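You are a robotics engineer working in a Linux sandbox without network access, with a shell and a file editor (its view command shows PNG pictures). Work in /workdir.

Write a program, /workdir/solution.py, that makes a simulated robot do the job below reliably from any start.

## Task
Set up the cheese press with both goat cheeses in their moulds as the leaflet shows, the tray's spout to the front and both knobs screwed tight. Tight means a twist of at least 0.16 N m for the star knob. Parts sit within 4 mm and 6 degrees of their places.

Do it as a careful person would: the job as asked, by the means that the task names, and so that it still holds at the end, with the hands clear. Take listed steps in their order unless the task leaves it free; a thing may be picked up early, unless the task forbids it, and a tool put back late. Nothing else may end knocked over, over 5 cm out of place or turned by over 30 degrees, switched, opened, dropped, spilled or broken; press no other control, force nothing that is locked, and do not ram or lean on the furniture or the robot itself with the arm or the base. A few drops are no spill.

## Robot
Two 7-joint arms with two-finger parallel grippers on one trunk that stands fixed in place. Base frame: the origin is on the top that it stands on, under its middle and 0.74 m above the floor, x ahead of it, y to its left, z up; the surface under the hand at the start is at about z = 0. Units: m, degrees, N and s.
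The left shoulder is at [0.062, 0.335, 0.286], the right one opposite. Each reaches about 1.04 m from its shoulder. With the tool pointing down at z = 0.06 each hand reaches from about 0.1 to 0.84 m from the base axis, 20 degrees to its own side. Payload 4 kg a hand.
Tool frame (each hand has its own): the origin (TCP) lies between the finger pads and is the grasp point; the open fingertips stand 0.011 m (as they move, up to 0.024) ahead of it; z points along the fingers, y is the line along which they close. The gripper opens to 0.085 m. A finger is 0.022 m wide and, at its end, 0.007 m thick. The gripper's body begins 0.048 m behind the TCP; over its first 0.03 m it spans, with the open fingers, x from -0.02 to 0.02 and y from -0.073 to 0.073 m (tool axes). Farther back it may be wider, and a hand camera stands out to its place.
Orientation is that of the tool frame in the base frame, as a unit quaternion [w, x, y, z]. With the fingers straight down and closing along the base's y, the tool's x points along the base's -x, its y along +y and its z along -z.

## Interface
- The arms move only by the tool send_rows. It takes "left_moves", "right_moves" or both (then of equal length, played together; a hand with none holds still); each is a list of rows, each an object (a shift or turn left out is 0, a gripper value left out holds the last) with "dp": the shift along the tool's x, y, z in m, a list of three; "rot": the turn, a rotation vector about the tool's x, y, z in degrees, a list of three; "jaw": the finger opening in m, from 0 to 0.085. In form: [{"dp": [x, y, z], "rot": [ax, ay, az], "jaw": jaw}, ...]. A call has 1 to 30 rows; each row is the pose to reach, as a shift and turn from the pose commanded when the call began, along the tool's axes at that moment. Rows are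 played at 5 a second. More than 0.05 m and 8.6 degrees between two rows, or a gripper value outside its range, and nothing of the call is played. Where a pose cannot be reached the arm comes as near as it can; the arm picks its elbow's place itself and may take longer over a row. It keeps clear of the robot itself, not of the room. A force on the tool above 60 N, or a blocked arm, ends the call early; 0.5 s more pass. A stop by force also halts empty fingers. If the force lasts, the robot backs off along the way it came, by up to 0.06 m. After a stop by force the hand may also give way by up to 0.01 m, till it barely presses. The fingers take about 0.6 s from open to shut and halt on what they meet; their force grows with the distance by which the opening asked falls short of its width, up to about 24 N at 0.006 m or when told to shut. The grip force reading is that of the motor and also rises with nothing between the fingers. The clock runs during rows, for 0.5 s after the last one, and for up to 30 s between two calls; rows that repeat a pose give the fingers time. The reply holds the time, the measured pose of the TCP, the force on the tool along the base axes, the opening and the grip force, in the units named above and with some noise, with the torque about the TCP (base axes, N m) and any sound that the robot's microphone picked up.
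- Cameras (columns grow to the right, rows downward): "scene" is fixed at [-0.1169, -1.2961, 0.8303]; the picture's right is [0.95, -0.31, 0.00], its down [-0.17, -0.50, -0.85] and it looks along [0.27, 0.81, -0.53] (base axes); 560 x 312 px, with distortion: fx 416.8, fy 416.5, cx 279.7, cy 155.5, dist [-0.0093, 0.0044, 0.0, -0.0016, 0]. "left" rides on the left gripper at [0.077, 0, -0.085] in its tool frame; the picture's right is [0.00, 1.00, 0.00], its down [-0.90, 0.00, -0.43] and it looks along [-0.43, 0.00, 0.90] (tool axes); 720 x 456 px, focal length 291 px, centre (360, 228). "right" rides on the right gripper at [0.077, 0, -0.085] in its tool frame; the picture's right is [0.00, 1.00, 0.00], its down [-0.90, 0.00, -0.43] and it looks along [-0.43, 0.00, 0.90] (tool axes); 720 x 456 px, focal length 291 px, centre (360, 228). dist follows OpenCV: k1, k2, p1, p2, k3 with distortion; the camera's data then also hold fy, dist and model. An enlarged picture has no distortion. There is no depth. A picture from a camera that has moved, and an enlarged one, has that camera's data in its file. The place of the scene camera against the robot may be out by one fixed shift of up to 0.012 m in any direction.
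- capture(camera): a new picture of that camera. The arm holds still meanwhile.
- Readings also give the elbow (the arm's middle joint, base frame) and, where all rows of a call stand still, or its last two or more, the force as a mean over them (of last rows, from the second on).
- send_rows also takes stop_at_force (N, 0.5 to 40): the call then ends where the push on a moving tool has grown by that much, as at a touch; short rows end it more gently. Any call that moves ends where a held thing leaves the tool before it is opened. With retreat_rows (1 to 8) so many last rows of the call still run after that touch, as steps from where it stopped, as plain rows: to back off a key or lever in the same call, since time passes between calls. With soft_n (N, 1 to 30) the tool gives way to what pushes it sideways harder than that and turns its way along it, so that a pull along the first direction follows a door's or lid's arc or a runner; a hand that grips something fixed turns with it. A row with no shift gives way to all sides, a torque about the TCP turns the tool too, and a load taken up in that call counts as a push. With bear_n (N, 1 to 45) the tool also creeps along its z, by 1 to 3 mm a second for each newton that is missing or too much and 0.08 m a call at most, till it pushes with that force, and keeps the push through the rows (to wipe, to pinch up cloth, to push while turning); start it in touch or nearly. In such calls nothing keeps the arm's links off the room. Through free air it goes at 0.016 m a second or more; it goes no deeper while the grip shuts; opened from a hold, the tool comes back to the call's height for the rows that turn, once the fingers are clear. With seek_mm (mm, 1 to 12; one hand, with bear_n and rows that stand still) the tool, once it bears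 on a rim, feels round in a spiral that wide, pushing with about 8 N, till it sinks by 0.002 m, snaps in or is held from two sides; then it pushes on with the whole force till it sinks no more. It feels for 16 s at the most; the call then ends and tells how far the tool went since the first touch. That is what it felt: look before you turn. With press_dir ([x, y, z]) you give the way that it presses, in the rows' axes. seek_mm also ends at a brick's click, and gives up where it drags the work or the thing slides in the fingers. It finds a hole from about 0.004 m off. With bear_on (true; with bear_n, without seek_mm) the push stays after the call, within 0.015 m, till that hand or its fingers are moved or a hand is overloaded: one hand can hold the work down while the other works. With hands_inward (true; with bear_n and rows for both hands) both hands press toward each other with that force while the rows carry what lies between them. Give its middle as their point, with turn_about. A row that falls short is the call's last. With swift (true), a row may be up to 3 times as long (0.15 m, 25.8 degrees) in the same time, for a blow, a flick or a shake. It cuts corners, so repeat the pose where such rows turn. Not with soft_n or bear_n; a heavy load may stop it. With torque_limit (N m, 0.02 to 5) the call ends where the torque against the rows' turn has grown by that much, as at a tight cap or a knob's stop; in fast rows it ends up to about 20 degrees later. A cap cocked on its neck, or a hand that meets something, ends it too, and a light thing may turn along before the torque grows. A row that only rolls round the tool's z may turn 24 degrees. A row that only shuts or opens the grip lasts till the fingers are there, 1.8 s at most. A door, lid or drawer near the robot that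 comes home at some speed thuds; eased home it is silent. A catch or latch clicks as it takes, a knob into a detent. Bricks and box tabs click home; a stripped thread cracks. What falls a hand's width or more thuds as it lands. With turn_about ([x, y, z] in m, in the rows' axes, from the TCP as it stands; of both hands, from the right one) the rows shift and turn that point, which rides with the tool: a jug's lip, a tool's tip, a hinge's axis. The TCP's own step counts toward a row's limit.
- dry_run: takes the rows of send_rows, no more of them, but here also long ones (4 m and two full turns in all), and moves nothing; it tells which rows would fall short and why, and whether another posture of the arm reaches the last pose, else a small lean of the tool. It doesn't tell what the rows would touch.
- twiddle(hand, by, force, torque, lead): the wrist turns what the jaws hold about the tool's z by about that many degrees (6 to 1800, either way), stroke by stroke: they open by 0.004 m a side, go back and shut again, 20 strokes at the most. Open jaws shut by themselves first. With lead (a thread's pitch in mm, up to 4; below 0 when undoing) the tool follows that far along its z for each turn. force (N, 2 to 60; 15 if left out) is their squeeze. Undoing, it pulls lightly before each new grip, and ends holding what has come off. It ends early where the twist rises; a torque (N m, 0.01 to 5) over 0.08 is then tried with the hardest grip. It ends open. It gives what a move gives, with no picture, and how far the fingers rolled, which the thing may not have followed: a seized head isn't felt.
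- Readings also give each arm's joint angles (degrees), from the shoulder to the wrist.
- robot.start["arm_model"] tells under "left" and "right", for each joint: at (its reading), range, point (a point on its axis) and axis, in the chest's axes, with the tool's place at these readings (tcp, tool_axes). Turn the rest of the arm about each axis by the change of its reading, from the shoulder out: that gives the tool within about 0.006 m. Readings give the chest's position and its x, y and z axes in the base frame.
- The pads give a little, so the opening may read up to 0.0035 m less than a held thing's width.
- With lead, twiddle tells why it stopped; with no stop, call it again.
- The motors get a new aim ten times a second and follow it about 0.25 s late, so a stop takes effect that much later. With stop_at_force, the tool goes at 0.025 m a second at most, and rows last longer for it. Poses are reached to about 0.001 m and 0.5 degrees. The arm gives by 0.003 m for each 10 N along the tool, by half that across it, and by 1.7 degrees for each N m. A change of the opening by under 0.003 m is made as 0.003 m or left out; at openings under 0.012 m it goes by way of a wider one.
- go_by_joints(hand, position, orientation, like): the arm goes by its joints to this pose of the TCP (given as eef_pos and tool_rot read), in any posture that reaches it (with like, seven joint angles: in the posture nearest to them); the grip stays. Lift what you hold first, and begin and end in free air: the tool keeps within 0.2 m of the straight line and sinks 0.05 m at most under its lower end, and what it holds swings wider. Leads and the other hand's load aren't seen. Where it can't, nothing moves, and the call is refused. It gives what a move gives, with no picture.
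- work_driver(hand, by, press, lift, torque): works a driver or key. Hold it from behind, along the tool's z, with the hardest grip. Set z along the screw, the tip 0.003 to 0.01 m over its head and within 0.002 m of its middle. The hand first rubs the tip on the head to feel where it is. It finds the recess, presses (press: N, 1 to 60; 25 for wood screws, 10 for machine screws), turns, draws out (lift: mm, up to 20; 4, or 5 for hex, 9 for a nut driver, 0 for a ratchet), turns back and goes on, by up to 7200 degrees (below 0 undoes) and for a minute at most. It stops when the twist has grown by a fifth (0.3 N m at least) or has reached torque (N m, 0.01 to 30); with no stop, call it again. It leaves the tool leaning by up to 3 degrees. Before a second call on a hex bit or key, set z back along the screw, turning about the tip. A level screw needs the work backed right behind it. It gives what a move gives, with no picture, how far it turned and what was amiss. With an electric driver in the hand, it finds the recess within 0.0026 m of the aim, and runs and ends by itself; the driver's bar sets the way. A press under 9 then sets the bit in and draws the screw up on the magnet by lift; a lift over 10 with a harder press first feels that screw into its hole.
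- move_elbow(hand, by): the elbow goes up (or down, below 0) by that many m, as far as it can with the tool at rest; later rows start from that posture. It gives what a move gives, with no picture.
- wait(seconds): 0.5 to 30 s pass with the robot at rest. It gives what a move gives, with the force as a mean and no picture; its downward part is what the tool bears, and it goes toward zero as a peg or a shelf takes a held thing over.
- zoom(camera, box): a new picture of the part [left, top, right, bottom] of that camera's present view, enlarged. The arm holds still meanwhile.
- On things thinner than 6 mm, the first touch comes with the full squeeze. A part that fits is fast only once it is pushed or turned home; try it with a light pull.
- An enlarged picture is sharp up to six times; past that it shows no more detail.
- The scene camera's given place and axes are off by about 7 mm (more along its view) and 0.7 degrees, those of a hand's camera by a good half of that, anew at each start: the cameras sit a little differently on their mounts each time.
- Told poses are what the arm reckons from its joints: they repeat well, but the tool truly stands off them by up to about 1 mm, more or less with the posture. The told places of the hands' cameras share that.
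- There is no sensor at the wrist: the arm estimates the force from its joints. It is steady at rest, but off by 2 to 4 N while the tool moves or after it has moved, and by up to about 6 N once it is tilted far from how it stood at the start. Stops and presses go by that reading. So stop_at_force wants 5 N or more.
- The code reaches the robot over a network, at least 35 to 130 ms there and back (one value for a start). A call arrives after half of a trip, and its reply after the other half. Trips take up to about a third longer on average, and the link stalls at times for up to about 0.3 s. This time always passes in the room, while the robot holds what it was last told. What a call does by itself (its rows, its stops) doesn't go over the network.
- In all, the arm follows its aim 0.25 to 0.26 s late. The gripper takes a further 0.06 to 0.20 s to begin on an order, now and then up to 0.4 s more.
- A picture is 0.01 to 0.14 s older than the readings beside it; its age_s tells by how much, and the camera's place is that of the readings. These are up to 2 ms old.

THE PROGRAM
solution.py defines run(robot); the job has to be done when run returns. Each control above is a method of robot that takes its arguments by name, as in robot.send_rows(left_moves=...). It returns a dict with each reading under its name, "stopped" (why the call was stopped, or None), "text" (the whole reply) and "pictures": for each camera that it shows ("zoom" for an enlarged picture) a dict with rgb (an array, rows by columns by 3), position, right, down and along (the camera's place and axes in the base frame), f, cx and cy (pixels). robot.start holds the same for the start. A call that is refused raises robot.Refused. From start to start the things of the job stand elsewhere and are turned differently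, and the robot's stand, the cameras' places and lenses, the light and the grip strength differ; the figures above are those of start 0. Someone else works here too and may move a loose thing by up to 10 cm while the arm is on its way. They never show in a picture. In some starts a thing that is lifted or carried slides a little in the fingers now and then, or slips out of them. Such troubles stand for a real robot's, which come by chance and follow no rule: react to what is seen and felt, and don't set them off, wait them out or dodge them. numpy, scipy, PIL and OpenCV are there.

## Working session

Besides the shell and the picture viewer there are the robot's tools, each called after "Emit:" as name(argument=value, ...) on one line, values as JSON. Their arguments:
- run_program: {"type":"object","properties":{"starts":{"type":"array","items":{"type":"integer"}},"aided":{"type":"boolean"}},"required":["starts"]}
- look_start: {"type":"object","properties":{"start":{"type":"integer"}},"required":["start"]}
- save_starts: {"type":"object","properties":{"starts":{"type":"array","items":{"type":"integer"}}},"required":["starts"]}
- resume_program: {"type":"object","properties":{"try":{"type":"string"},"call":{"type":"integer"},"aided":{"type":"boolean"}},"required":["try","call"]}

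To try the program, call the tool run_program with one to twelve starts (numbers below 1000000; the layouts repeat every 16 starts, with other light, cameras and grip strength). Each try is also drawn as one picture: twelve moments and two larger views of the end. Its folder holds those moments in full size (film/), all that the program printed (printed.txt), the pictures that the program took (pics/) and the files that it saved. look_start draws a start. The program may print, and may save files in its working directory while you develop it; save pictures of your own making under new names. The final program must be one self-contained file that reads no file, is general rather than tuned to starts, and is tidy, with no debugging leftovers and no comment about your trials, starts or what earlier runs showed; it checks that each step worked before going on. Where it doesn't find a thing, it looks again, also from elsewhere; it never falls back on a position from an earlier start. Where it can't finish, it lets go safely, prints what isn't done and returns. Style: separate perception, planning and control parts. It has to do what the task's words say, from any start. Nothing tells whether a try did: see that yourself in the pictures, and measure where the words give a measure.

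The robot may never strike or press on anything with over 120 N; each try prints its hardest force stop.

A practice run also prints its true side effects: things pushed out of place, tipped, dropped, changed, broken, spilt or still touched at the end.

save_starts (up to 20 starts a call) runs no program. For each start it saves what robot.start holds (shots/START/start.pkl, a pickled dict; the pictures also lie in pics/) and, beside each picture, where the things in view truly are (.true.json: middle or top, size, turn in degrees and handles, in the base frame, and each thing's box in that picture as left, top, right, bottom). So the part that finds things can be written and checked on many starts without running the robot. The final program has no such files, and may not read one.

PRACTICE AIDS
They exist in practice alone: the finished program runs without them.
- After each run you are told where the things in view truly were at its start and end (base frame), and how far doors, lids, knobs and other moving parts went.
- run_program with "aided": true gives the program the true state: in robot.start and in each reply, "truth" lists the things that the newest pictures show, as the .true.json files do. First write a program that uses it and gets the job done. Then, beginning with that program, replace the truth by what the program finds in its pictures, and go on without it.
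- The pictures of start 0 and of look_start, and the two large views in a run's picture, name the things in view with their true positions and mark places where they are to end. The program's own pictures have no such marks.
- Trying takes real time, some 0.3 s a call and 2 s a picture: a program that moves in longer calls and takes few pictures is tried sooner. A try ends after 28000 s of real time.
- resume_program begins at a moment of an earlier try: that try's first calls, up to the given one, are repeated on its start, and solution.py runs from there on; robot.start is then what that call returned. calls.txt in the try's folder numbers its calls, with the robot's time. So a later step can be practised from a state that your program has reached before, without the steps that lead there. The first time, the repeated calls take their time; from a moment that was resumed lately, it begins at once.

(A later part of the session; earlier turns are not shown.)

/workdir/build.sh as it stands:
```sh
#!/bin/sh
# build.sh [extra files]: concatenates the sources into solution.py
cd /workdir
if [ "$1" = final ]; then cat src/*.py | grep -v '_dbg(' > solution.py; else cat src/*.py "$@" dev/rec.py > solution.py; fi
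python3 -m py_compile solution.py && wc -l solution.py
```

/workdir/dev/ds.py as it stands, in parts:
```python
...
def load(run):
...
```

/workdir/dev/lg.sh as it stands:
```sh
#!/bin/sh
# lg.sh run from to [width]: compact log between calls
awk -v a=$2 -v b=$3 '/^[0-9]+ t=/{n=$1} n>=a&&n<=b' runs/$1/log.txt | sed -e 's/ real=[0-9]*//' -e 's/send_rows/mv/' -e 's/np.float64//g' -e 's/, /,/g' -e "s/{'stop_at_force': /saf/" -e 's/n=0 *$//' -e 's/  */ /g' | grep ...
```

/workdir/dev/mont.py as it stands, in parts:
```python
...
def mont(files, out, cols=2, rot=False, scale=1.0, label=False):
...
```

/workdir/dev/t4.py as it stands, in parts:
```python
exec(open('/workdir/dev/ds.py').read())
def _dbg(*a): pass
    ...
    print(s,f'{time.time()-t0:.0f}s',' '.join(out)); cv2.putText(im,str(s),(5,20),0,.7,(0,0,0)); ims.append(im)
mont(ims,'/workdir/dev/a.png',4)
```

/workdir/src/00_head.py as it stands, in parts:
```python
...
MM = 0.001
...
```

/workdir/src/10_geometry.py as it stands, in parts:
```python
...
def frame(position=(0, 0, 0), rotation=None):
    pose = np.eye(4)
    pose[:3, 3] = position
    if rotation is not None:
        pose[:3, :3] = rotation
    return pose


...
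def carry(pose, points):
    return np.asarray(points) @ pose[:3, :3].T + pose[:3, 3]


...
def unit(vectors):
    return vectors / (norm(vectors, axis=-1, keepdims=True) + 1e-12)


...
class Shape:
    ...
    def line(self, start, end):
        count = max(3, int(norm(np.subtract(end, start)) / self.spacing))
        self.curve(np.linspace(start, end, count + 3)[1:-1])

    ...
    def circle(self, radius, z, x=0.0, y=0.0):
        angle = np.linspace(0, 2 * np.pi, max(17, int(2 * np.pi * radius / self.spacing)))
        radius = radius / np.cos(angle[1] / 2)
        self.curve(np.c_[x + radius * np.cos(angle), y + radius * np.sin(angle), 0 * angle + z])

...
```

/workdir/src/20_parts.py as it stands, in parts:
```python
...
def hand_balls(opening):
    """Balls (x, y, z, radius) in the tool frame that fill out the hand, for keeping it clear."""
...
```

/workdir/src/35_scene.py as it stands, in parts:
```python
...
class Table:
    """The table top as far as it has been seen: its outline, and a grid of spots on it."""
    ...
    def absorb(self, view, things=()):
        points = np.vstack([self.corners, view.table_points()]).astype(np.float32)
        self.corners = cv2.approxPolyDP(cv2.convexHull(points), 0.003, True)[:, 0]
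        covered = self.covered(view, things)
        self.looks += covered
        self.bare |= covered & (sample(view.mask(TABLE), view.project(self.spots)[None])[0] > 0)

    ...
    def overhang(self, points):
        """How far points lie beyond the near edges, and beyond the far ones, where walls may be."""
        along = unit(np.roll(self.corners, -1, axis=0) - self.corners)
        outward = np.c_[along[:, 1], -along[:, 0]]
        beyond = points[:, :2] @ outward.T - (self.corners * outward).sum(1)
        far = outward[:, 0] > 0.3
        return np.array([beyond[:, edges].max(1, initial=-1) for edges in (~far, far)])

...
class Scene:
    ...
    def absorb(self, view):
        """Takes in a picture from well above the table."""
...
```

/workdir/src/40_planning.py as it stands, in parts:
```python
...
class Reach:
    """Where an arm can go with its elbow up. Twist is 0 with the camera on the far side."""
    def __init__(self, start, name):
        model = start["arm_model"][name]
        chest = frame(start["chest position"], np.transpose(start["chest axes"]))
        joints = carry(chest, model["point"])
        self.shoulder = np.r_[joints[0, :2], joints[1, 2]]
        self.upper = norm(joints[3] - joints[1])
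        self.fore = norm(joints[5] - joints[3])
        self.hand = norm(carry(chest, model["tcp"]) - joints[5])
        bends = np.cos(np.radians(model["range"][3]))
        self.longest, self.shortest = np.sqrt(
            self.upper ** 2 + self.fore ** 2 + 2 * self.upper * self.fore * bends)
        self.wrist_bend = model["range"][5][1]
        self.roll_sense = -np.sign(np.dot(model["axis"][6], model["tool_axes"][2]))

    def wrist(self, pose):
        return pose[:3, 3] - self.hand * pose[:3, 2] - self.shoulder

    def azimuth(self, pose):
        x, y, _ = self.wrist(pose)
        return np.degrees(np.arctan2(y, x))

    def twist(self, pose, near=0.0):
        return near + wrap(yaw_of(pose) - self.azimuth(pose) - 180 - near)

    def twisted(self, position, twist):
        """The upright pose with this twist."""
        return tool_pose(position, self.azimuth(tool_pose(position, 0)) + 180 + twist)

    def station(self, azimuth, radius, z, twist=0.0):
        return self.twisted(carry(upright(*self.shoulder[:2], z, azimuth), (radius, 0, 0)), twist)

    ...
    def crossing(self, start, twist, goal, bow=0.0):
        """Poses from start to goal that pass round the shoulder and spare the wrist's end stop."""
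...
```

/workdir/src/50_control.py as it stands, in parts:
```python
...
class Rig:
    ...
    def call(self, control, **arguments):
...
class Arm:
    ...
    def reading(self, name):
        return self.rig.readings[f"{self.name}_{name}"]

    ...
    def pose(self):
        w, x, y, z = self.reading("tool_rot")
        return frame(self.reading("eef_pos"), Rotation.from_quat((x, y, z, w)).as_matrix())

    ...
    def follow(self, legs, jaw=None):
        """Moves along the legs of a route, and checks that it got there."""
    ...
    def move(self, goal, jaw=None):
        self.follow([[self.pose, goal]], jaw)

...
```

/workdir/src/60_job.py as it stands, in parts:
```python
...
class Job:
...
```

```bash
cd /workdir && grep -n "another posture" runs/013_start3/log.txt | head -2 | cut -c1-700; grep -E "send_rows r" runs/013_start3/log.txt | sed -e 's/ real=[0-9]*//' -e 's/F=.*j=/j=/' | cut -c1-120 | head -60
```

```text
288:193 t=280.2 real=922 dry_run r n=17  right hand would fall short: row 9 (row 9: joint 1 at its end (1 is at the shoulder); short by 0.045 m and 0.0 degrees; another posture of the arm reaches the last pose)
289:194 t=280.2 real=923 dry_run r n=17  right hand would fall short: row 9 (row 9: joint 1 at its end (1 is at the shoulder); short by 0.045 m and 0.0 degrees; another posture of the arm reaches the last pose)
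2 t=10.6 send_rows r n=14  p=[560.3, -330.5, 360.1] j=[-28, 37, -62, 61, 33, 98, 97]
5 t=18.4 send_rows r n=17  p=[270.0, -483.2, 359.1] j=[-89, -9, -43, 102, -6, 84, 71]
8 t=28.5 send_rows r n=29  p=[195.3, -119.5, 210.0] j=[-45, -17, -83, 125, -20, 58, 150]
13 t=44.0 send_rows r n=25  p=[634.5, -39.2, 209.1] j=[-136, -65, -101, 41, -65, 102, 25]
16 t=50.0 send_rows r n=18  p=[410.3, -129.3, 208.7] j=[-105, -39, -102, 101, -40, 74, 142]
18 t=53.5 send_rows r n=14  p=[447.9, -221.1, 301.4] j=[-116, -45, -80, 90, -45, 96, 79]
20 t=55.9 send_rows r n=8  p=[364.5, -65.5, 199.8] j=[-94, -65, -73, 102, -61, 100, 34]
22 t=59.2 send_rows r n=13  p=[409.6, -129.9, 290.0] j=[-104, -52, -73, 92, -51, 102, -44]
26 t=70.9 send_rows r n=30  p=[463.2, 86.6, 188.2] j=[-110, -54, -118, 66, -46, 84, 80]
28 t=73.6 send_rows r n=7  p=[467.0, 87.1, 42.0] j=[-111, -64, -124, 74, -53, 70, 86]
30 t=74.8 send_rows r n=2  p=[467.4, 88.0, 42.4] j=[-111, -64, -124, 73, -53, 70, 86]
31 t=77.2 send_rows r n=9 {'stop_at_force': 8} p=[466.8, 87.2, 17.1] j=[-111, -66, -125, 75, -55, 67, 88]
32 t=78.2 send_rows r n=2  p=[468.2, 87.5, 17.0] j=[-111, -66, -125, 75, -55, 67, 88]
33 t=79.2 send_rows r n=2  p=[467.2, 88.1, 17.9] j=[-111, -66, -125, 74, -54, 67, 87]
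34 t=80.2 send_rows r n=2  p=[467.7, 86.8, 16.9] j=[-111, -66, -125, 74, -54, 67, 87]
35 t=81.4 send_rows r n=2  p=[467.8, 86.8, 16.9] j=[-111, -66, -125, 74, -54, 67, 87]
36 t=82.7 send_rows r n=3  p=[467.9, 87.1, 42.0] j=[-110, -64, -123, 74, -53, 69, 86]
39 t=87.8 send_rows r n=20  p=[297.6, -145.6, 193.6] j=[-83, -27, -95, 120, -31, 61, 90]
41 t=90.0 send_rows r n=6  p=[407.0, -152.4, 193.1] j=[-109, -35, -108, 105, -36, 67, 100]
42 t=92.0 send_rows r n=7  p=[407.6, -152.0, 63.8] j=[-117, -46, -120, 115, -52, 51, 112]
44 t=93.6 send_rows r n=3  p=[408.1, -149.7, 63.3] j=[-119, -45, -122, 116, -54, 51, 116]
45 t=94.6 send_rows r n=2  p=[408.9, -150.2, 62.1] j=[-119, -45, -122, 116, -55, 50, 116]
46 t=95.6 send_rows r n=2  p=[407.9, -149.9, 62.0] j=[-119, -45, -122, 116, -54, 51, 116]
47 t=96.7 send_rows r n=7 {'stop_at_force': 6} p=[407.7, -150.2, 61.5] j=[-119, -46, -122, 116, -54, 51, 116] stopped in
48 t=97.8 send_rows r n=2  p=[407.5, -149.4, 63.5] j=[-119, -45, -122, 116, -54, 51, 116]
50 t=99.1 send_rows r n=2  p=[407.7, -150.2, 64.6] j=[-119, -45, -122, 116, -54, 51, 116]
52 t=100.4 send_rows r n=2  p=[408.5, -151.4, 64.2] j=[-119, -45, -122, 116, -54, 50, 116]
53 t=101.4 send_rows r n=2  p=[408.0, -151.1, 64.0] j=[-119, -45, -122, 116, -54, 51, 115]
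54 t=102.4 send_rows r n=2  p=[408.5, -151.0, 62.4] j=[-119, -45, -122, 116, -55, 50, 116]
55 t=103.5 send_rows r n=7 {'stop_at_force': 6} p=[408.3, -151.2, 60.9] j=[-119, -45, -122, 116, -55, 50, 116] stopped i
56 t=104.5 send_rows r n=2  p=[407.2, -150.3, 64.5] j=[-119, -45, -122, 116, -54, 51, 116]
58 t=105.9 send_rows r n=2  p=[408.1, -150.8, 63.5] j=[-119, -45, -122, 116, -54, 50, 116]
59 t=106.9 send_rows r n=2  p=[408.3, -150.3, 62.3] j=[-120, -45, -122, 116, -55, 51, 116]
60 t=107.9 send_rows r n=2  p=[408.0, -150.5, 62.1] j=[-119, -45, -122, 116, -55, 51, 116]
61 t=109.0 send_rows r n=7 {'stop_at_force': 6} p=[408.6, -150.7, 60.7] j=[-120, -46, -122, 115, -54, 51, 116] stopped i
62 t=110.0 send_rows r n=2  p=[407.0, -150.7, 64.1] j=[-119, -45, -122, 116, -55, 51, 116]
64 t=111.4 send_rows r n=2  p=[407.3, -151.6, 63.3] j=[-119, -45, -122, 116, -54, 50, 116]
65 t=112.4 send_rows r n=2  p=[407.8, -151.2, 63.4] j=[-119, -45, -122, 116, -55, 50, 116]
66 t=113.4 send_rows r n=2  p=[408.3, -152.5, 61.9] j=[-119, -45, -122, 116, -54, 50, 116]
67 t=114.5 send_rows r n=7 {'stop_at_force': 6} p=[408.5, -152.7, 61.8] j=[-119, -45, -122, 116, -54, 50, 116] stopped i
68 t=115.5 send_rows r n=2  p=[407.7, -151.7, 64.4] j=[-120, -45, -122, 116, -55, 51, 116]
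70 t=116.8 send_rows r n=2  p=[408.0, -152.3, 63.1] j=[-119, -45, -122, 116, -54, 51, 116]
71 t=117.8 send_rows r n=2  p=[408.4, -152.5, 62.5] j=[-119, -45, -122, 116, -54, 50, 117]
72 t=118.8 send_rows r n=2  p=[408.2, -152.3, 62.2] j=[-119, -45, -122, 116, -55, 50, 117]
73 t=120.0 send_rows r n=7 {'stop_at_force': 6} p=[407.9, -152.6, 60.4] j=[-119, -45, -122, 116, -55, 50, 117] stopped i
74 t=121.0 send_rows r n=2  p=[406.3, -151.5, 64.4] j=[-120, -45, -122, 116, -55, 51, 117]
76 t=122.3 send_rows r n=2  p=[406.3, -152.6, 63.9] j=[-119, -45, -122, 116, -54, 51, 116]
77 t=123.3 send_rows r n=2  p=[406.3, -152.8, 62.3] j=[-119, -45, -122, 116, -55, 50, 117]
78 t=124.3 send_rows r n=2  p=[406.1, -152.4, 62.2] j=[-119, -45, -122, 116, -55, 50, 117]
79 t=125.5 send_rows r n=7 {'stop_at_force': 6} p=[405.7, -152.4, 60.1] j=[-119, -45, -122, 116, -55, 50, 117] stopped i
80 t=126.5 send_rows r n=2  p=[406.7, -152.1, 64.4] j=[-119, -45, -122, 116, -55, 51, 117]
82 t=132.6 send_rows r n=22  p=[663.4, -201.8, 195.9] j=[-144, -61, -104, 58, -59, 92, 19]
84 t=135.1 send_rows r n=8  p=[663.8, -200.9, 37.8] j=[-142, -72, -109, 69, -67, 77, 26]
85 t=137.8 send_rows r n=8 {'stop_at_force': 5} p=[663.7, -202.5, 17.9] j=[-142, -74, -110, 69, -68, 76, 26] stopped in 
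86 t=139.0 send_rows r n=2  p=[663.8, -202.5, 18.0] j=[-142, -74, -110, 69, -68, 76, 26]
87 t=141.0 send_rows r n=7  p=[663.9, -203.2, 189.5] j=[-144, -62, -104, 58, -60, 92, 20]
89 t=142.5 send_rows r n=4  p=[664.6, -201.0, 187.9] j=[-146, -62, -105, 54, -59, 95, 18]
91 t=145.2 send_rows r n=7  p=[665.1, -202.4, 41.7] j=[-144, -73, -109, 64, -66, 81, 24]
93 t=146.4 send_rows r n=2  p=[665.9, -202.0, 42.9] j=[-144, -73, -109, 63, -66, 82, 23]
94 t=148.8 send_rows r n=9 {'stop_at_force': 8} p=[665.9, -202.3, 17.3] j=[-144, -75, -110, 65, -68, 79, 24]
```

```bash
cd /workdir && grep -n "SETBACK" runs/013_start0/log.txt | head -2; n=$(grep -B4 "SETBACK" runs/013_start0/log.txt | grep capture | head -1 | cut -d' ' -f1); echo $n; dev/lg.sh 013_start0 $((n-12)) $((n+1)) 170; cat > /tmp/v.py <<EOF
exec(open('/workdir/dev/ds.py').read())
st,cams,V=load('/workdir/runs/013_start0')
ks=sorted(V); i=ks.index($n)
mont([V[k].rgb[...,::-1] for k in ks[i-1:i+1]],'/workdir/dev/a.png',2)
r=Reach(st,'right'); print(vars(r)); print(st['arm_model']['right'])
EOF
python3 /tmp/v.py
```

```text
383:   # SETBACK the press is not in view
389:   # SETBACK the press is not in view
249
237 t=361.0 mv l n=12 p=[126.8,-188.9,188.3] F=[-1.3,-0.3,-0.9] T=0.1 w=0.0564 g=0.1 j=[50,55,-74,79,53,84,23]
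238 t=361.0 capture l 
 # press 0.67 0.3 [ 320.9 -189. 0.5] 87.13
 # scene [('leaf',603,152,-88,0.63),('pres',321,-189,87,0.72),('knob',286,-401,41,0.8),('beam',127,-190,36,0.93),('knob',207,-463,4,0.77)] [ 2. -0.1]
239 t=363.7 mv l n=7 p=[127.3,-190.3,53.0] F=[-0.7,0.6,0.5] T=-0.04 w=0.0564 g=0.2 j=[50,65,-66,88,62,69,17]
240 t=363.7 capture l 
 # settle beam 0.91 [ 126.4 -190.1 0. ] 35.9 [-0.7 0.2]
241 t=365.0 mv l n=2 p=[126.7,-190.1,53.0] F=[-0.5,0.9,1.2] T=-0.06 w=0.0564 g=0.0 j=[50,65,-66,88,62,69,16]
242 t=367.4 mv l n=9 saf8} p=[126.3,-190.0,27.3] F=[-2.4,0.2,-0.5] T=-0.15 w=0.0564 g=0.0 j=[51,68,-65,88,64,68,16]
243 t=368.4 mv l n=2 p=[126.5,-190.0,27.5] F=[-1.8,1.3,1.2] T=-0.13 w=0.0564 g=0.0 j=[51,67,-64,88,64,67,15]
244 t=369.8 mv l n=2 p=[126.2,-189.8,27.3] F=[-1.9,1.5,0.6] T=0.01 w=0.034 g=22.0 j=[51,67,-64,88,64,67,15]
245 t=370.9 mv l n=3 p=[126.5,-190.4,51.9] F=[-1.0,-1.3,-2.5] T=-0.12 w=0.034 g=21.7 j=[50,65,-66,87,62,69,17]
246 t=370.9 capture l 
 # held beam [0.88,0.88,0.88] 0.74 0.75 [-0.31 0.11 0.23] [ 0.06 -0.32 0.1 ]
248 t=375.9 mv l n=20 p=[321.3,-188.5,205.6] F=[-0.7,0.0,-1.3] T=0.03 w=0.034 g=21.3 j=[38,55,-63,64,47,86,1]
249 t=375.9 capture l 
 # held beam [0.62,0.84,0.84] 0.81 1.0 [-0.05 -0.01 4.52] [ 0.12 0.09 -0.01]
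 # press 0.88 0.07 [ 321.3 -188.4 0. ] 87.06
 # SETBACK the press is not in view
{'shoulder': array([ 0.06, -0.33,  0.29]), 'upper': np.float64(0.4208225118900537), 'fore': np.float64(0.31436710355493624), 'hand': np.float64(0.3095000807754467), 'longest': np.float64(0.7350799904196333), 'shortest': np.float64(0.24327454091857112), 'wrist_bend': 117.0, 'roll_sense': np.float64(1.0)}
{'at': [-42.6, 29.5, -79.06, 82.53, 28.95, 91.14, 145.75], 'range': [[-175.0, 175.0], [-126.0, 126.0], [-175.0, 175.0], [2.0, 145.0], [-175.0, 175.0], [-117.0, 117.0], [-175.0, 175.0]], 'point': [[0.06, -0.33, -0.1283], [0.0564, -0.334, 0.0], [0.1283, -0.4088, 0.1831], [0.2014, -0.4743, 0.3693], [0.3705, -0.3525, 0.3767], [0.4579, -0.2928, 0.3789], [0.458, -0.2927, 0.2114]], 'axis': [[0.0, 0.0, 1.0], [0.6769, 0.736, 0.0], [-0.3624, 0.3333, -0.8704], [-0.5005, 0.7182, 0.4835], [-0.8267, -0.5623, -0.0205], [-0.5624, 0.8268, -0.0005], [-0.0008, 0.0001, 1.0]], 'slides': [False, False, False, False, False, False, False], 'tcp': [0.4581, -0.2927, 0.0694], 'tool_axes': [[-1.0, 0.0004, -0.0008], [0.0004, 1.0, -0.0001], [0.0008, -0.0001, -1.0]]}
```

View /workdir/dev/a.png

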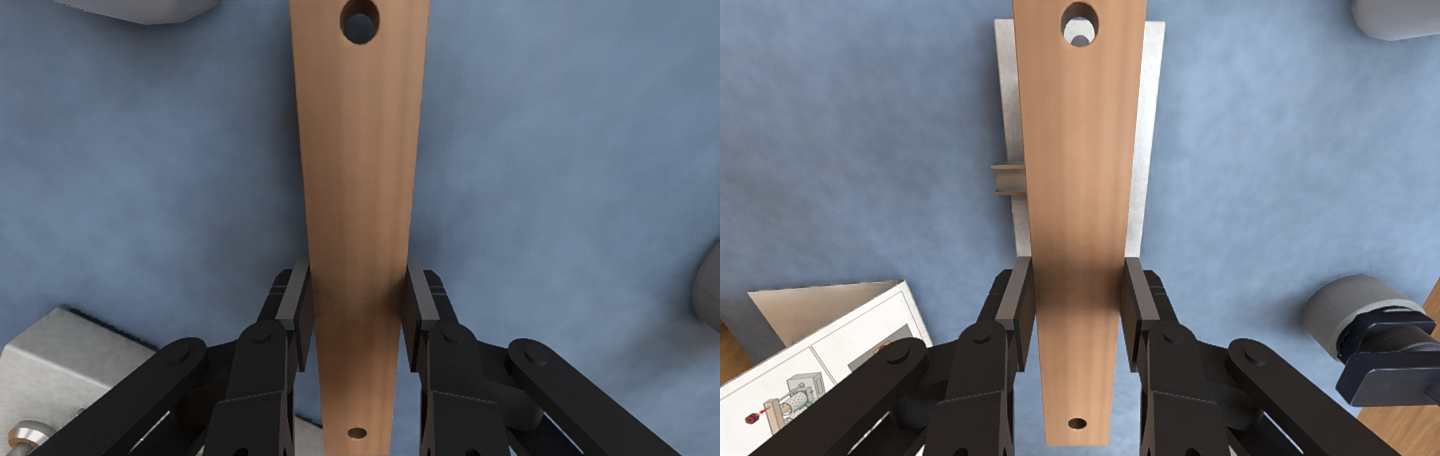

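```bash
cd /workdir && cat > /tmp/exp.py <<'EOF'

def run(robot):
    job = Job(robot); rig = job.arms[0].rig
    def show(tag, a):
        print(tag, a.name[0], rig.readings['clock'], (a.pose[:3,3]*1000).round(0), np.round(a.reading('joint angles')), np.round(a.reading('elbow'),3))
    def canon(a, pose):
        r = a.reach; w = r.wrist(pose); span = norm(w)
        sh = np.degrees(np.arccos((span**2 + r.upper**2 - r.fore**2)/(2*span*r.upper)))
        j4 = 180 - np.degrees(np.arccos((r.upper**2 + r.fore**2 - span**2)/(2*r.upper*r.fore)))
        j2 = np.degrees(np.arctan2(norm(w[:2]), w[2])) - sh
        return [r.azimuth(pose), j2, 0, j4, 0, 180 - j2 - j4, r.roll_sense*r.twist(pose)]
    for a in job.arms:
        show('start', a); print(np.round(canon(a, a.pose)))
        r = rig.call('move_elbow', hand=a.name, by=0.2); show('elbow', a); print([l for l in r['text'].split('\n') if not l.startswith(('left','right','chest','clock'))])
    a = job.arms[0]
    for az, rad, z, tw in ((0,.26,.42,0),(80,.26,.42,0),(0,.26,.42,0),(-30,.45,.3,0)):
        g = a.reach.station(az, rad, z, tw)
        a.follow([a.reach.crossing(a.pose, a.twist, g)]); show('moved', a)
        r = rig.call('move_elbow', hand=a.name, by=0.2); show('elbow', a); print([l for l in r['text'].split('\n') if not l.startswith(('left','right','chest','clock'))])
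    for az, rad, z, tw in ((60,.26,.42,0),(-20,.26,.42,0)):
        g = a.reach.station(az, rad, z, tw)
        a.follow([a.reach.crossing(a.pose, a.twist, g)]); show('moved', a)
        x,y,zz,w = Rotation.from_matrix(a.pose[:3,:3]).as_quat()
        r = rig.call('go_by_joints', hand=a.name, position=a.pose[:3,3].tolist(), orientation=[w,x,y,zz], like=[float(v) for v in canon(a,a.pose)]); show('joints', a); print([l for l in r['text'].split('\n') if not l.startswith(('left','right','chest','clock'))])
EOF
./build.sh /tmp/exp.py
```

```text
1891 solution.py
```

Emit:
run_program(starts=[3])

```text
start 3: the program ran to its end; ended at 35 s after 14 calls; force stops 0; side effects: none; picture: runs/014_start3/film.png
truly, at the start (base frame, m): press base middle [0.409, -0.125, 0.076], turned -93.0 degrees; whey tray middle [0.448, 0.111, 0.009], turned -83.0 degrees; drain plate middle [0.189, -0.046, 0.014], turned -22.0 degrees; cheese mould middle [0.312, 0.103, 0.028], turned -124.0 degrees; fresh goat cheese middle [0.274, -0.543, 0.027], turned -98.0 degrees; wooden follower middle [0.537, -0.122, 0.022], turned 63.0 degrees; cheese mould middle [0.319, 0.212, 0.028], turned -97.0 degrees; fresh goat cheese middle [0.363, -0.555, 0.027], turned -98.0 degrees; wooden follower middle [0.602, -0.361, 0.022], turned 134.0 degrees; press beam middle [0.224, -0.257, 0.009], turned 110.0 degrees; star knob middle [0.453, -0.297, 0.009], turned -59.0 degrees; star knob middle [0.465, -0.43, 0.009], turned -125.0 degrees; leaflet middle [0.684, 0.16, 0.133], turned -81.0 degrees; small cheese board middle [0.318, -0.549, 0.005], turned -98.0 degrees
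truly, at the end (base frame, m): press base middle [0.409, -0.125, 0.076], turned -93.0 degrees; whey tray middle [0.448, 0.111, 0.009], turned -83.0 degrees; drain plate middle [0.189, -0.046, 0.014], turned -22.0 degrees; cheese mould middle [0.312, 0.103, 0.028], turned -124.0 degrees; fresh goat cheese middle [0.274, -0.543, 0.027], turned -98.0 degrees; wooden follower middle [0.537, -0.122, 0.022], turned 63.0 degrees; cheese mould middle [0.319, 0.212, 0.028], turned -97.0 degrees; fresh goat cheese middle [0.363, -0.555, 0.027], turned -98.0 degrees; wooden follower middle [0.602, -0.361, 0.022], turned 134.0 degrees; press beam middle [0.224, -0.257, 0.009], turned 110.0 degrees; star knob middle [0.453, -0.297, 0.009], turned -59.0 degrees; star knob middle [0.465, -0.43, 0.009], turned -125.0 degrees; small cheese board middle [0.318, -0.549, 0.005], turned -98.0 degrees
start l 0.0 [427. 170. 339.] [ -4.  16. -37.  86.   9.  82. 147.] [0.169 0.345 0.692]
[-24.  12.   0.  87.   0.  81. 156.]
elbow l 0.9 [427. 170. 339.] [ -4.  16. -37.  86.   9.  82. 147.] [0.169 0.345 0.692]
[]
start r 0.9 [ 454. -299.  305.] [-46.  37. -87.  91.  37.  87. 137.] [ 0.226 -0.516  0.625]
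[  5.  12.   0.  93.   0.  75. 175.]
elbow r 3.4 [ 454. -299.  305.] [-25.  16. -38.  92.  10.  76. 165.] [ 0.161 -0.384  0.691]
[]
moved l 9.2 [320. 330. 420.] [-18.  -7. -14.  92.  -2.  95.   4.] [0.007 0.319 0.703]
elbow l 10.1 [320. 330. 420.] [-18.  -7. -14.  92.  -2.  95.   4.] [0.007 0.319 0.703]
[]
moved l 13.3 [105. 585. 421.] [-52.  -9.  22.  93.   4.  95.  -6.] [0.017 0.283 0.702]
elbow l 14.2 [105. 585. 421.] [-52.  -9.  22.  93.   4.  95.  -6.] [0.017 0.283 0.702]
[]
moved l 17.4 [320. 330. 420.] [-18.  -7. -14.  92.  -2.  95.   3.] [0.006 0.319 0.703]
elbow l 18.3 [320. 330. 420.] [-18.  -7. -14.  92.  -2.  95.   3.] [0.006 0.319 0.703]
[]
moved l 20.9 [448. 104. 300.] [  8.  23. -33.  82.  13.  78. -12.] [0.223 0.314 0.673]
elbow l 22.3 [448. 104. 300.] [ 17.  21. -19.  83.   7.  77.  -6.] [0.205 0.291 0.679]
[]
moved l 26.1 [189. 554. 420.] [-27.  -9.  27.  93.   4.  95.  -6.] [-0.001  0.306  0.701]
joints l 28.8 [190. 554. 420.] [ 17. -19.  52.  94.  15.  98. -24.] [-0.066  0.377  0.685]
[]
moved l 32.0 [303. 240. 419.] [48. -9. 22. 93.  4. 95. -5.] [0.023 0.379 0.702]
joints l 35.3 [303. 240. 418.] [ -1.  -7. -18.  92.  -2.  95.   4.] [0.005 0.335 0.703]
[]
```

```bash
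cd /workdir && cat > /tmp/exp.py <<'EOF'

def run(robot):
    import pickle
    job = Job(robot); rig = job.arms[0].rig; a = job.arms[1]
    rig.call('move_elbow', hand='right', by=0.2)
    eye = np.array(robot.start['pictures']['scene']['position'])
    P = np.array([0.38,-0.5,0.3]); out=[]
    d = unit(P + (0,0,0.1) - eye); z = unit(np.array([0,0,-1.]) + d*d[2])
    for k,(x,y) in enumerate(((np.cross(-d,z), -d), (d, np.cross(z,d)), (np.cross(d,z), d))):
        g = frame(P, np.c_[x,y,z])
        try: a.move(g, 0.078)
        except Setback as s: print(s)
        pic = rig.call('capture', camera='scene')['pictures']['scene']
        c = carry(a.pose,(0.0,0,-0.09)) - eye
        u = np.dot(c,pic['right'])/np.dot(c,pic['along'])*pic['f']+pic['cx']; v = np.dot(c,pic['down'])/np.dot(c,pic['along'])*pic['f']+pic['cy']
        zp = rig.call('zoom', camera='scene', box=[int(u-55),int(v-55),int(u+55),int(v+55)])['pictures']['zoom']
        out.append((a.pose, zp))
    pickle.dump(out, open('hand.pkl','wb'))
EOF
./build.sh /tmp/exp.py
```

```text
1885 solution.py
```

Emit:
run_program(starts=[0])

```text
start 0: the program ran to its end; ended at 14 s after 10 calls; force stops 0; side effects: none; picture: runs/015_start0/film.png
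truly, at the start (base frame, m): press base middle [0.321, -0.188, 0.076], turned 87.0 degrees; whey tray middle [0.406, 0.039, 0.009], turned -100.0 degrees; drain plate middle [0.495, -0.209, 0.014], turned -12.0 degrees; cheese mould middle [0.209, 0.083, 0.028], turned 110.0 degrees; fresh goat cheese middle [0.186, -0.569, 0.027], turned -97.0 degrees; wooden follower middle [0.384, -0.409, 0.022], turned 27.0 degrees; cheese mould middle [0.289, 0.177, 0.028], turned -61.0 degrees; fresh goat cheese middle [0.3, -0.602, 0.027], turned -97.0 degrees; wooden follower middle [0.506, -0.45, 0.022], turned 32.0 degrees; press beam middle [0.127, -0.19, 0.009], turned -144.0 degrees; star knob middle [0.286, -0.401, 0.009], turned 161.0 degrees; star knob middle [0.202, -0.454, 0.009], turned -115.0 degrees; leaflet middle [0.612, 0.147, 0.133], turned -87.0 degrees
truly, at the end (base frame, m): press base middle [0.321, -0.188, 0.076], turned 87.0 degrees; whey tray middle [0.406, 0.039, 0.009], turned -100.0 degrees; drain plate middle [0.495, -0.209, 0.014], turned -12.0 degrees; cheese mould middle [0.209, 0.083, 0.028], turned 110.0 degrees; fresh goat cheese middle [0.186, -0.569, 0.027], turned -97.0 degrees; wooden follower middle [0.384, -0.409, 0.022], turned 27.0 degrees; cheese mould middle [0.289, 0.177, 0.028], turned -61.0 degrees; fresh goat cheese middle [0.3, -0.602, 0.027], turned -97.0 degrees; wooden follower middle [0.506, -0.45, 0.022], turned 32.0 degrees; press beam middle [0.127, -0.19, 0.009], turned -144.0 degrees; star knob middle [0.286, -0.401, 0.009], turned 161.0 degrees; star knob middle [0.202, -0.454, 0.009], turned -115.0 degrees; leaflet middle [0.612, 0.147, 0.133], turned -87.0 degrees; small cheese board middle [0.255, -0.597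, 0.005], turned -97.0 degrees
the right arm fell short of a pose
```

```bash
cd /workdir && cat > /tmp/v.py <<'EOF'
exec(open('/workdir/dev/ds.py').read())
out=pickle.load(open('/workdir/runs/015_start0/hand.pkl','rb')); ims=[]
for k,(pose,zp) in enumerate(out):
    def proj(P):
        c=carry(pose,P)-zp['position']; w=c@np.array(zp['along'])
        return np.stack([c@np.array(zp['right'])/w*zp['f']+zp['cx']-.5,c@np.array(zp['down'])/w*zp['f']+zp['cy']-.5],-1)
    s=0.4
    h,zz=np.meshgrid(np.arange(-125,125,s),np.arange(-230,40,s))
    P=np.stack([h,0*h,zz] if k!=1 else [0*h,h,zz],-1)*MM
    im=cv2.remap(zp['rgb'][...,::-1].copy(),proj(P).astype(np.float32),None,cv2.INTER_CUBIC)
    im=(255*(im/255.)**0.6).astype(np.uint8)
    for g in range(-120,121,20): cv2.line(im,(int((g+125)/s),0),(int((g+125)/s),12),(0,0,255)); cv2.putText(im,str(g),(int((g+125)/s)-12,26),0,.4,(0,0,255))
    for g in range(-220,41,20):
        cv2.putText(im,str(g),(0,int((g+230)/s)),0,.4,(0,0,255))
        for q in range(-120,121,20): cv2.circle(im,(int((q+125)/s),int((g+230)/s)),1,(0,0,255),-1)
    for b in hand_balls(.078)/MM: cv2.circle(im,(int((b[k==1 and 1 or 0]+125)/s),int((b[2]+230)/s)),int(b[3]/s),(0,255,0))
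    ims.append(im)
mont(ims,'/workdir/dev/a.png',3)
EOF
python3 /tmp/v.py
```

```text
(no output)
```

View /workdir/dev/a.png

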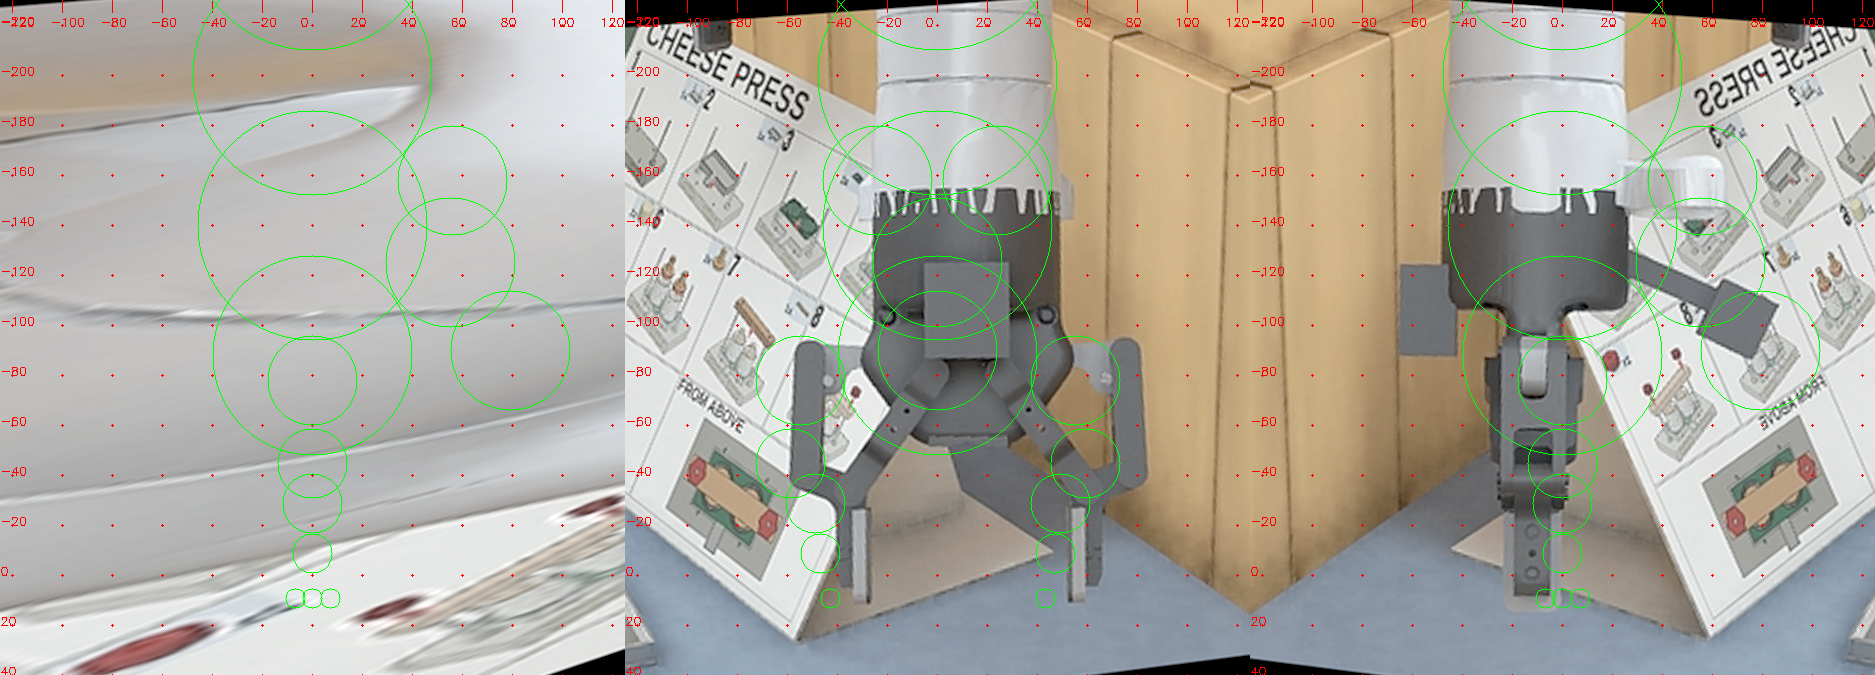

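```bash
cd /workdir && for r in runs/01[23]_*; do echo == $r; grep -E "# (held|insert) tray" $r/log.txt | sed 's/np.float64//g' | cut -c1-120 | head -7; done; echo; for r in runs/013_*; do echo == $r; grep -E "# held" $r/log.txt | sed 's/np.float64//g' | awk '{print}' | grep -v tray | cut -c1-120 | awk -F'[][]' '{split($4,a," "); split($6,b," "); m=0; for(i in a) if (a[i]*a[i]>1.5) m=1; for(i in b) if (b[i]*b[i]>1.5) m=1; if(m) print}'; done
```

```text
== runs/012_start0
   # held tray [(0.72), (0.73), (0.72)] 0.79 1.0 [-0.18 -0.05  0.2 ] [-0.04 -0.05 -0.21]
   # held tray [(0.69), (0.69), (0.67)] 0.82 1.0 [-0.1   0.05  0.24] [ 0.02 -0.01 -0.02]
   # held tray [(0.69), (0.69), (0.69)] 0.79 1.0 [ 0.21  0.   -0.1 ] [ 0.11 -0.06 -0.02]
   # held tray [(0.69), (0.68), (0.69)] 0.79 1.0 [-0.01 -0.01 -0.01] [0.02 0.03 0.03]
   # held tray [(0.69), (0.69), (0.69)] 0.79 1.0 [0.   0.02 0.03] [-0.02 -0.02 -0.02]
   # held tray [(0.69), (0.69), (0.68)] 0.79 1.0 [ 0.03 -0.01 -0.02] [ 0.03 -0.02 -0.01]
   # held tray [(0.7), (0.7), (0.66)] 0.79 1.0 [-0.02 -0.    0.02] [-0.01  0.02 -0.  ]
== runs/012_start1
   # held tray [(0.76), (0.76), (0.75)] 0.86 1.0 [ 0.13 -0.31  0.37] [ 0.15 -0.13 -0.11]
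   # held tray [(0.7), (0.7), (0.7)] 0.86 1.0 [ 0.13 -0.02 -0.02] [-0.17 -0.03 -0.08]
   # held tray [(0.72), (0.71), (0.71)] 0.86 1.0 [-0.01  0.   -0.  ] [-0.04  0.01 -0.02]
   # held tray [(0.7), (0.7), (0.7)] 0.86 1.0 [ 0.01 -0.    0.02] [ 0.02 -0.03  0.01]
   # held tray [(0.71), (0.71), (0.71)] 0.86 1.0 [-0. -0. -0.] [-0.    0.01  0.  ]
   # held tray [(0.71), (0.71), (0.71)] 0.86 1.0 [-0.   -0.01 -0.01] [-0.02  0.   -0.  ]
   # held tray [(0.71), (0.7), (0.7)] 0.86 1.0 [0.   0.01 0.01] [-0.   -0.03 -0.01]
== runs/012_start10
   # held tray [(0.68), (0.68), (0.68)] 0.79 1.0 [-0.14  0.02 -0.02] [ 0.4  -0.36 -0.18]
   # held tray [(0.78), (0.78), (0.79)] 0.79 0.83 [-0.19  0.12  0.27] [-0.14  0.06 -0.04]
   # held tray [(0.78), (0.79), (0.79)] 0.79 0.83 [-0.04  0.    0.  ] [-0.07  0.02 -0.01]
   # held tray [(0.78), (0.78), (0.78)] 0.79 0.83 [-0.01 -0.    0.02] [-0.01 -0.01  0.01]
   # held tray [(0.79), (0.79), (0.79)] 0.8 0.9 [ 0.01  0.01 -0.  ] [ 0.02  0.   -0.01]
   # held tray [(0.79), (0.79), (0.79)] 0.8 0.91 [-0.03  0.    0.01] [-0.02  0.01 -0.  ]
   # held tray [(0.78), (0.78), (0.78)] 0.79 0.83 [ 0.02 -0.01 -0.02] [ 0.01 -0.01  0.01]
== runs/012_start3
   # held tray [(0.69), (0.69), (0.69)] 0.95 1.0 [-0.24 -0.14 -0.08] [ 0.26 -0.01  0.38]
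   # held tray [(0.73), (0.73), (0.73)] 0.94 1.0 [ 0.04 -0.03  0.08] [ 0.15 -0.1  -0.03]
   # held tray [(0.74), (0.74), (0.74)] 0.94 1.0 [ 0.   -0.01  0.01] [ 0.06 -0.01  0.01]
   # held tray [(0.73), (0.74), (0.74)] 0.94 1.0 [0.   0.03 0.03] [-0.   -0.04 -0.02]
   # held tray [(0.73), (0.73), (0.73)] 0.94 1.0 [-0.01 -0.04 -0.02] [0.01 0.03 0.01]
   # held tray [(0.74), (0.74), (0.74)] 0.94 1.0 [-0.01  0.03  0.03] [-0.   -0.02 -0.01]
   # held tray [(0.73), (0.73), (0.73)] 0.94 1.0 [0.01 0.   0.  ] [ 0.02 -0.01  0.  ]
== runs/013_start0
   # held tray [0.72, 0.72, 0.71] 0.82 1.0 [-0.24  0.08  0.17] [-0.02 -0.08  0.07]
   # held tray [0.68, 0.67, 0.67] 0.82 1.0 [-0.05  0.21 -0.07] [-0.26  0.29 -0.02]
   # held tray [0.71, 0.71, 0.69] 0.82 1.0 [-0.01  0.01 -0.03] [-0.02 -0.12 -0.03]
   # insert tray True 0.1 [0.1 1.1]
== runs/013_start1
   # held tray [0.76, 0.76, 0.76] 0.86 1.0 [-0.14 -0.    0.32] [ 0.48 -0.07  0.23]
   # held tray [0.72, 0.72, 0.72] 0.86 1.0 [ 0.09  0.01 -0.02] [-0.18  0.02 -0.08]
   # held tray [0.68, 0.68, 0.69] 0.86 1.0 [-0.05 -0.08 -0.11] [-0.19  0.06 -0.01]
   # insert tray True -0.3 [ 0.4 -0.6]
== runs/013_start10
   # held tray [0.68, 0.68, 0.67] 0.79 1.0 [-0.31  0.18  0.2 ] [ 0.41  0.1  -0.19]
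   # held tray [0.78, 0.77, 0.78] 0.79 0.83 [-0.24 -0.04  0.13] [ 0.01 -0.13  0.07]
   # held tray [0.77, 0.77, 0.77] 0.79 1.0 [-0.01  0.01 -0.02] [-0.08  0.02 -0.07]
   # insert tray True -0.1 [ 0.2 -0.4]
== runs/013_start3
   # held tray [0.72, 0.71, 0.71] 0.94 1.0 [-0.29 -0.14  0.04] [0.16 0.5  0.11]
   # held tray [0.75, 0.76, 0.76] 0.94 1.0 [-0.02  0.03  0.05] [-0.1  -0.16 -0.06]
   # held tray [0.57, 0.7, 0.7] 0.94 1.0 [-0.41 -0.03  2.27] [ 0.01 -3.09 -0.01]
   # insert tray True 12.7 [0.1 1.4]
   # held tray [0.67, 0.67, 0.66] 0.94 1.0 [ 0.01 -0.04 -0.02] [0.05 0.07 0.02]
   # held tray [0.69, 0.69, 0.68] 0.94 1.0 [-0.01 -0.02 -0.03] [-0.08 -0.    0.01]
   # insert tray True 12.1 [0.6 1. ]

== runs/013_start0
   # held drain plate [0.67, 0.67, 0.68] 0.73 0.9 [ 1.48 -0.05  0.24] [ 0.11 -0.08 -0.09]
   # held drain plate [0.69, 0.68, 0.69] 0.71 0.9 [-1.78 -0.03 -0.26] [-0.03  0.14 -0.03]
   # held cheese [0.69, 0.7, 0.69] 0.86 1.0 [-1.65  0.19  1.53] [-0.24 -1.34 -0.01]
   # held cheese [0.69, 0.71, 0.71] 0.87 1.0 [-1.95  0.15  1.38] [-0.12 -1.41 -0.  ]
   # held cheese [0.41, 0.72, 0.74] 0.87 1.0 [-0.06 -0.06  5.31] [0.06 0.18 0.  ]
   # held beam [0.62, 0.84, 0.84] 0.81 1.0 [-0.05 -0.01  4.52] [ 0.12  0.09 -0.01]
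== runs/013_start1
   # held cheese [0.62, 0.62, 0.62] 0.89 1.0 [-1.02  0.02  1.28] [-0.   -0.74  0.  ]
   # held cheese [0.66, 0.66, 0.66] 0.87 1.0 [-1.74  0.08  1.31] [-0.05 -0.8   0.  ]
   # held follower [0.62, 0.62, 0.61] 0.63 1.0 [ 1.58  0.11 -0.81] [-0.03  1.03  0.  ]
== runs/013_start10
   # held mould [0.71, 0.7, 0.7] 0.93 1.0 [-0.67  0.39 -0.02] [-0.27 -1.5  -0.01]
   # held mould [0.65, 0.68, 0.7] 0.94 0.97 [0.76 0.05 0.11] [0.08 2.16 0.  ]
== runs/013_start3
   # held drain plate [0.63, 0.65, 0.65] 0.81 1.0 [ 0.28 -0.    2.79] [-0.04  0.39  0.05]
   # held mould [0.67, 0.67, 0.68] 0.94 1.0 [-0.91 -0.3   0.11] [ 0.2  -1.35  0.  ]
   # held mould [0.61, 0.69, 0.69] 0.94 1.0 [ 1.26 -0.03 -0.25] [-0.11  2.08 -0.  ]
   # held cheese [0.68, 0.68, 0.68] 0.87 1.0 [-1.89 -0.16  1.48] [-0.01 -1.24  0.  ]
```

```bash
cd /workdir && grep -l twiddle runs/*/calls.txt; for f in $(grep -l twiddle runs/*/calls.txt); do d=$(dirname $f); echo == $d; grep -i -A6 -B3 "strokes" $d/printed.txt $d/log.txt 2>/dev/null | cut -c1-330 | head -30; done; python3 - <<'EOF'
import pickle
st=pickle.load(open('/workdir/runs/013_start1/start.pkl','rb'))
print(st['arm_model']['left']['axis'], st['arm_model']['left']['at'])
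EOF
cat > /tmp/v.py <<'EOF'
exec(open('/workdir/dev/ds.py').read())
st,cams,V=load('/workdir/runs/013_start1')
r=Reach(st,'right'); T=Table([r.shoulder])
for k,v in V.items():
    if k<116 and v.eye[2]>.25 : T.absorb(v)
print(T.corners)
p=r.twisted((.2566,-.4832,.4246),-8)
print(T.overhang(carry(p,[(.099,0,-.108),(.099,.02,-.108),(.099,-.02,-.108),(.078,.04,-.15)])))
EOF
python3 /tmp/v.py
```

```text
runs/009_start0/calls.txt
== runs/009_start0
runs/009_start0/printed.txt:['clock: 247.7', 'right_eef_pos: [0.3166, -0.2738, 0.1733]', 'right_tool_rot: [-0.001, -0.69, 0.724, 0.002]', 'right_ft_force: [-0.3, 0.7, 0.6]', 'right_mean force: [-0.49, 0.61, 0.57]', 'right_ft_torque: [-0.2, -0.11, -0.23]', 'right_gripper_width: 0.0552', 'right_grasp_force: 0.0', 'right_joint angl
runs/009_start0/printed.txt:137.1828420162201 ['stopped', 'text', 'clock', 'chest position', 'chest axes', 'fingers rolled', 'strokes', 'truth', 'pictures']
runs/009_start0/printed.txt-[([0.317, -0.273, 0.153], 178.0), ([0.202, -0.454, 0.009], -115.0)]
runs/009_start0/printed.txt:['clock: 280.2', 'right_eef_pos: [0.3164, -0.2732, 0.1726]', 'right_tool_rot: [0.001, -0.691, 0.722, 0.0]', 'right_ft_force: [-0.8, 0.8, 0.6]', 'right_mean force: [-0.83, 0.82, 0.52]', 'right_ft_torque: [-0.21, -0.19, -0.15]', 'right_gripper_width: 0.0552', 'right_grasp_force: 0.1', 'right_joint angle
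runs/009_start0/printed.txt:139.59263038635254 ['stopped', 'text', 'clock', 'chest position', 'chest axes', 'fingers rolled', 'strokes', 'truth', 'pictures']
runs/009_start0/printed.txt-[([0.317, -0.273, 0.152], 178.0), ([0.202, -0.454, 0.009], -115.0)]
runs/009_start0/printed.txt:['clock: 339.9', 'right_eef_pos: [0.3164, -0.2738, 0.1704]', 'right_tool_rot: [0.001, -0.69, 0.724, -0.003]', 'right_ft_force: [0.3, -0.5, 0.6]', 'right_mean force: [0.39, -0.49, 0.61]', 'right_ft_torque: [0.0, -0.15, 0.02]', 'right_gripper_width: 0.0552', 'right_grasp_force: 0.0', 'right_joint angles
runs/009_start0/printed.txt:286.4760584831238 ['stopped', 'text', 'clock', 'chest position', 'chest axes', 'fingers rolled', 'strokes', 'truth', 'pictures']
runs/009_start0/printed.txt-[([0.317, -0.273, 0.149], 179.0), ([0.202, -0.454, 0.009], -115.0)]
[[0.0, 0.0, -1.0], [0.1904, 0.9817, 0.0], [0.1816, -0.0352, 0.9827], [-0.4773, 0.8706, 0.1194], [0.8603, 0.4907, -0.1383], [-0.4954, 0.8687, 0.0004], [-0.0001, 0.0004, -1.0]] [10.98, 10.66, 40.2, 89.82, -6.9, 82.04, -150.25]
[[ 1.    0.47]
 [ 0.65  0.83]
 [ 0.53  0.94]
 [ 0.46  0.88]
 [ 0.18  0.6 ]
 [-0.21  0.21]
 [-0.37  0.04]
 [ 0.14 -0.49]
 [ 0.25 -0.56]
 [ 0.77 -0.04]
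 [ 1.    0.38]]
[[-0.05 -0.03 -0.07 -0.01]
 [ 0.05  0.05  0.05  0.03]]
```

```bash
cd /workdir && grep "fingers rolled:" runs/009_start0/printed.txt | cut -c330-900; grep -n "twiddle" runs/009_start0/calls.txt | cut -c1-200; grep -i "knob" runs/009_start0/printed.txt | cut -c1-200 | head
```

```text
 1.0, 45.3, -106.0]', 'fingers rolled: 360.0', 'strokes: 3']
0.5, 44.8, -105.2]', 'fingers rolled: 360.0', 'strokes: 3']
.4, 44.2, -105.4]', 'fingers rolled: 720.0', 'strokes: 5']
176:176 247.7 s twiddle
178:178 280.2 s twiddle
180:180 339.9 s twiddle
```

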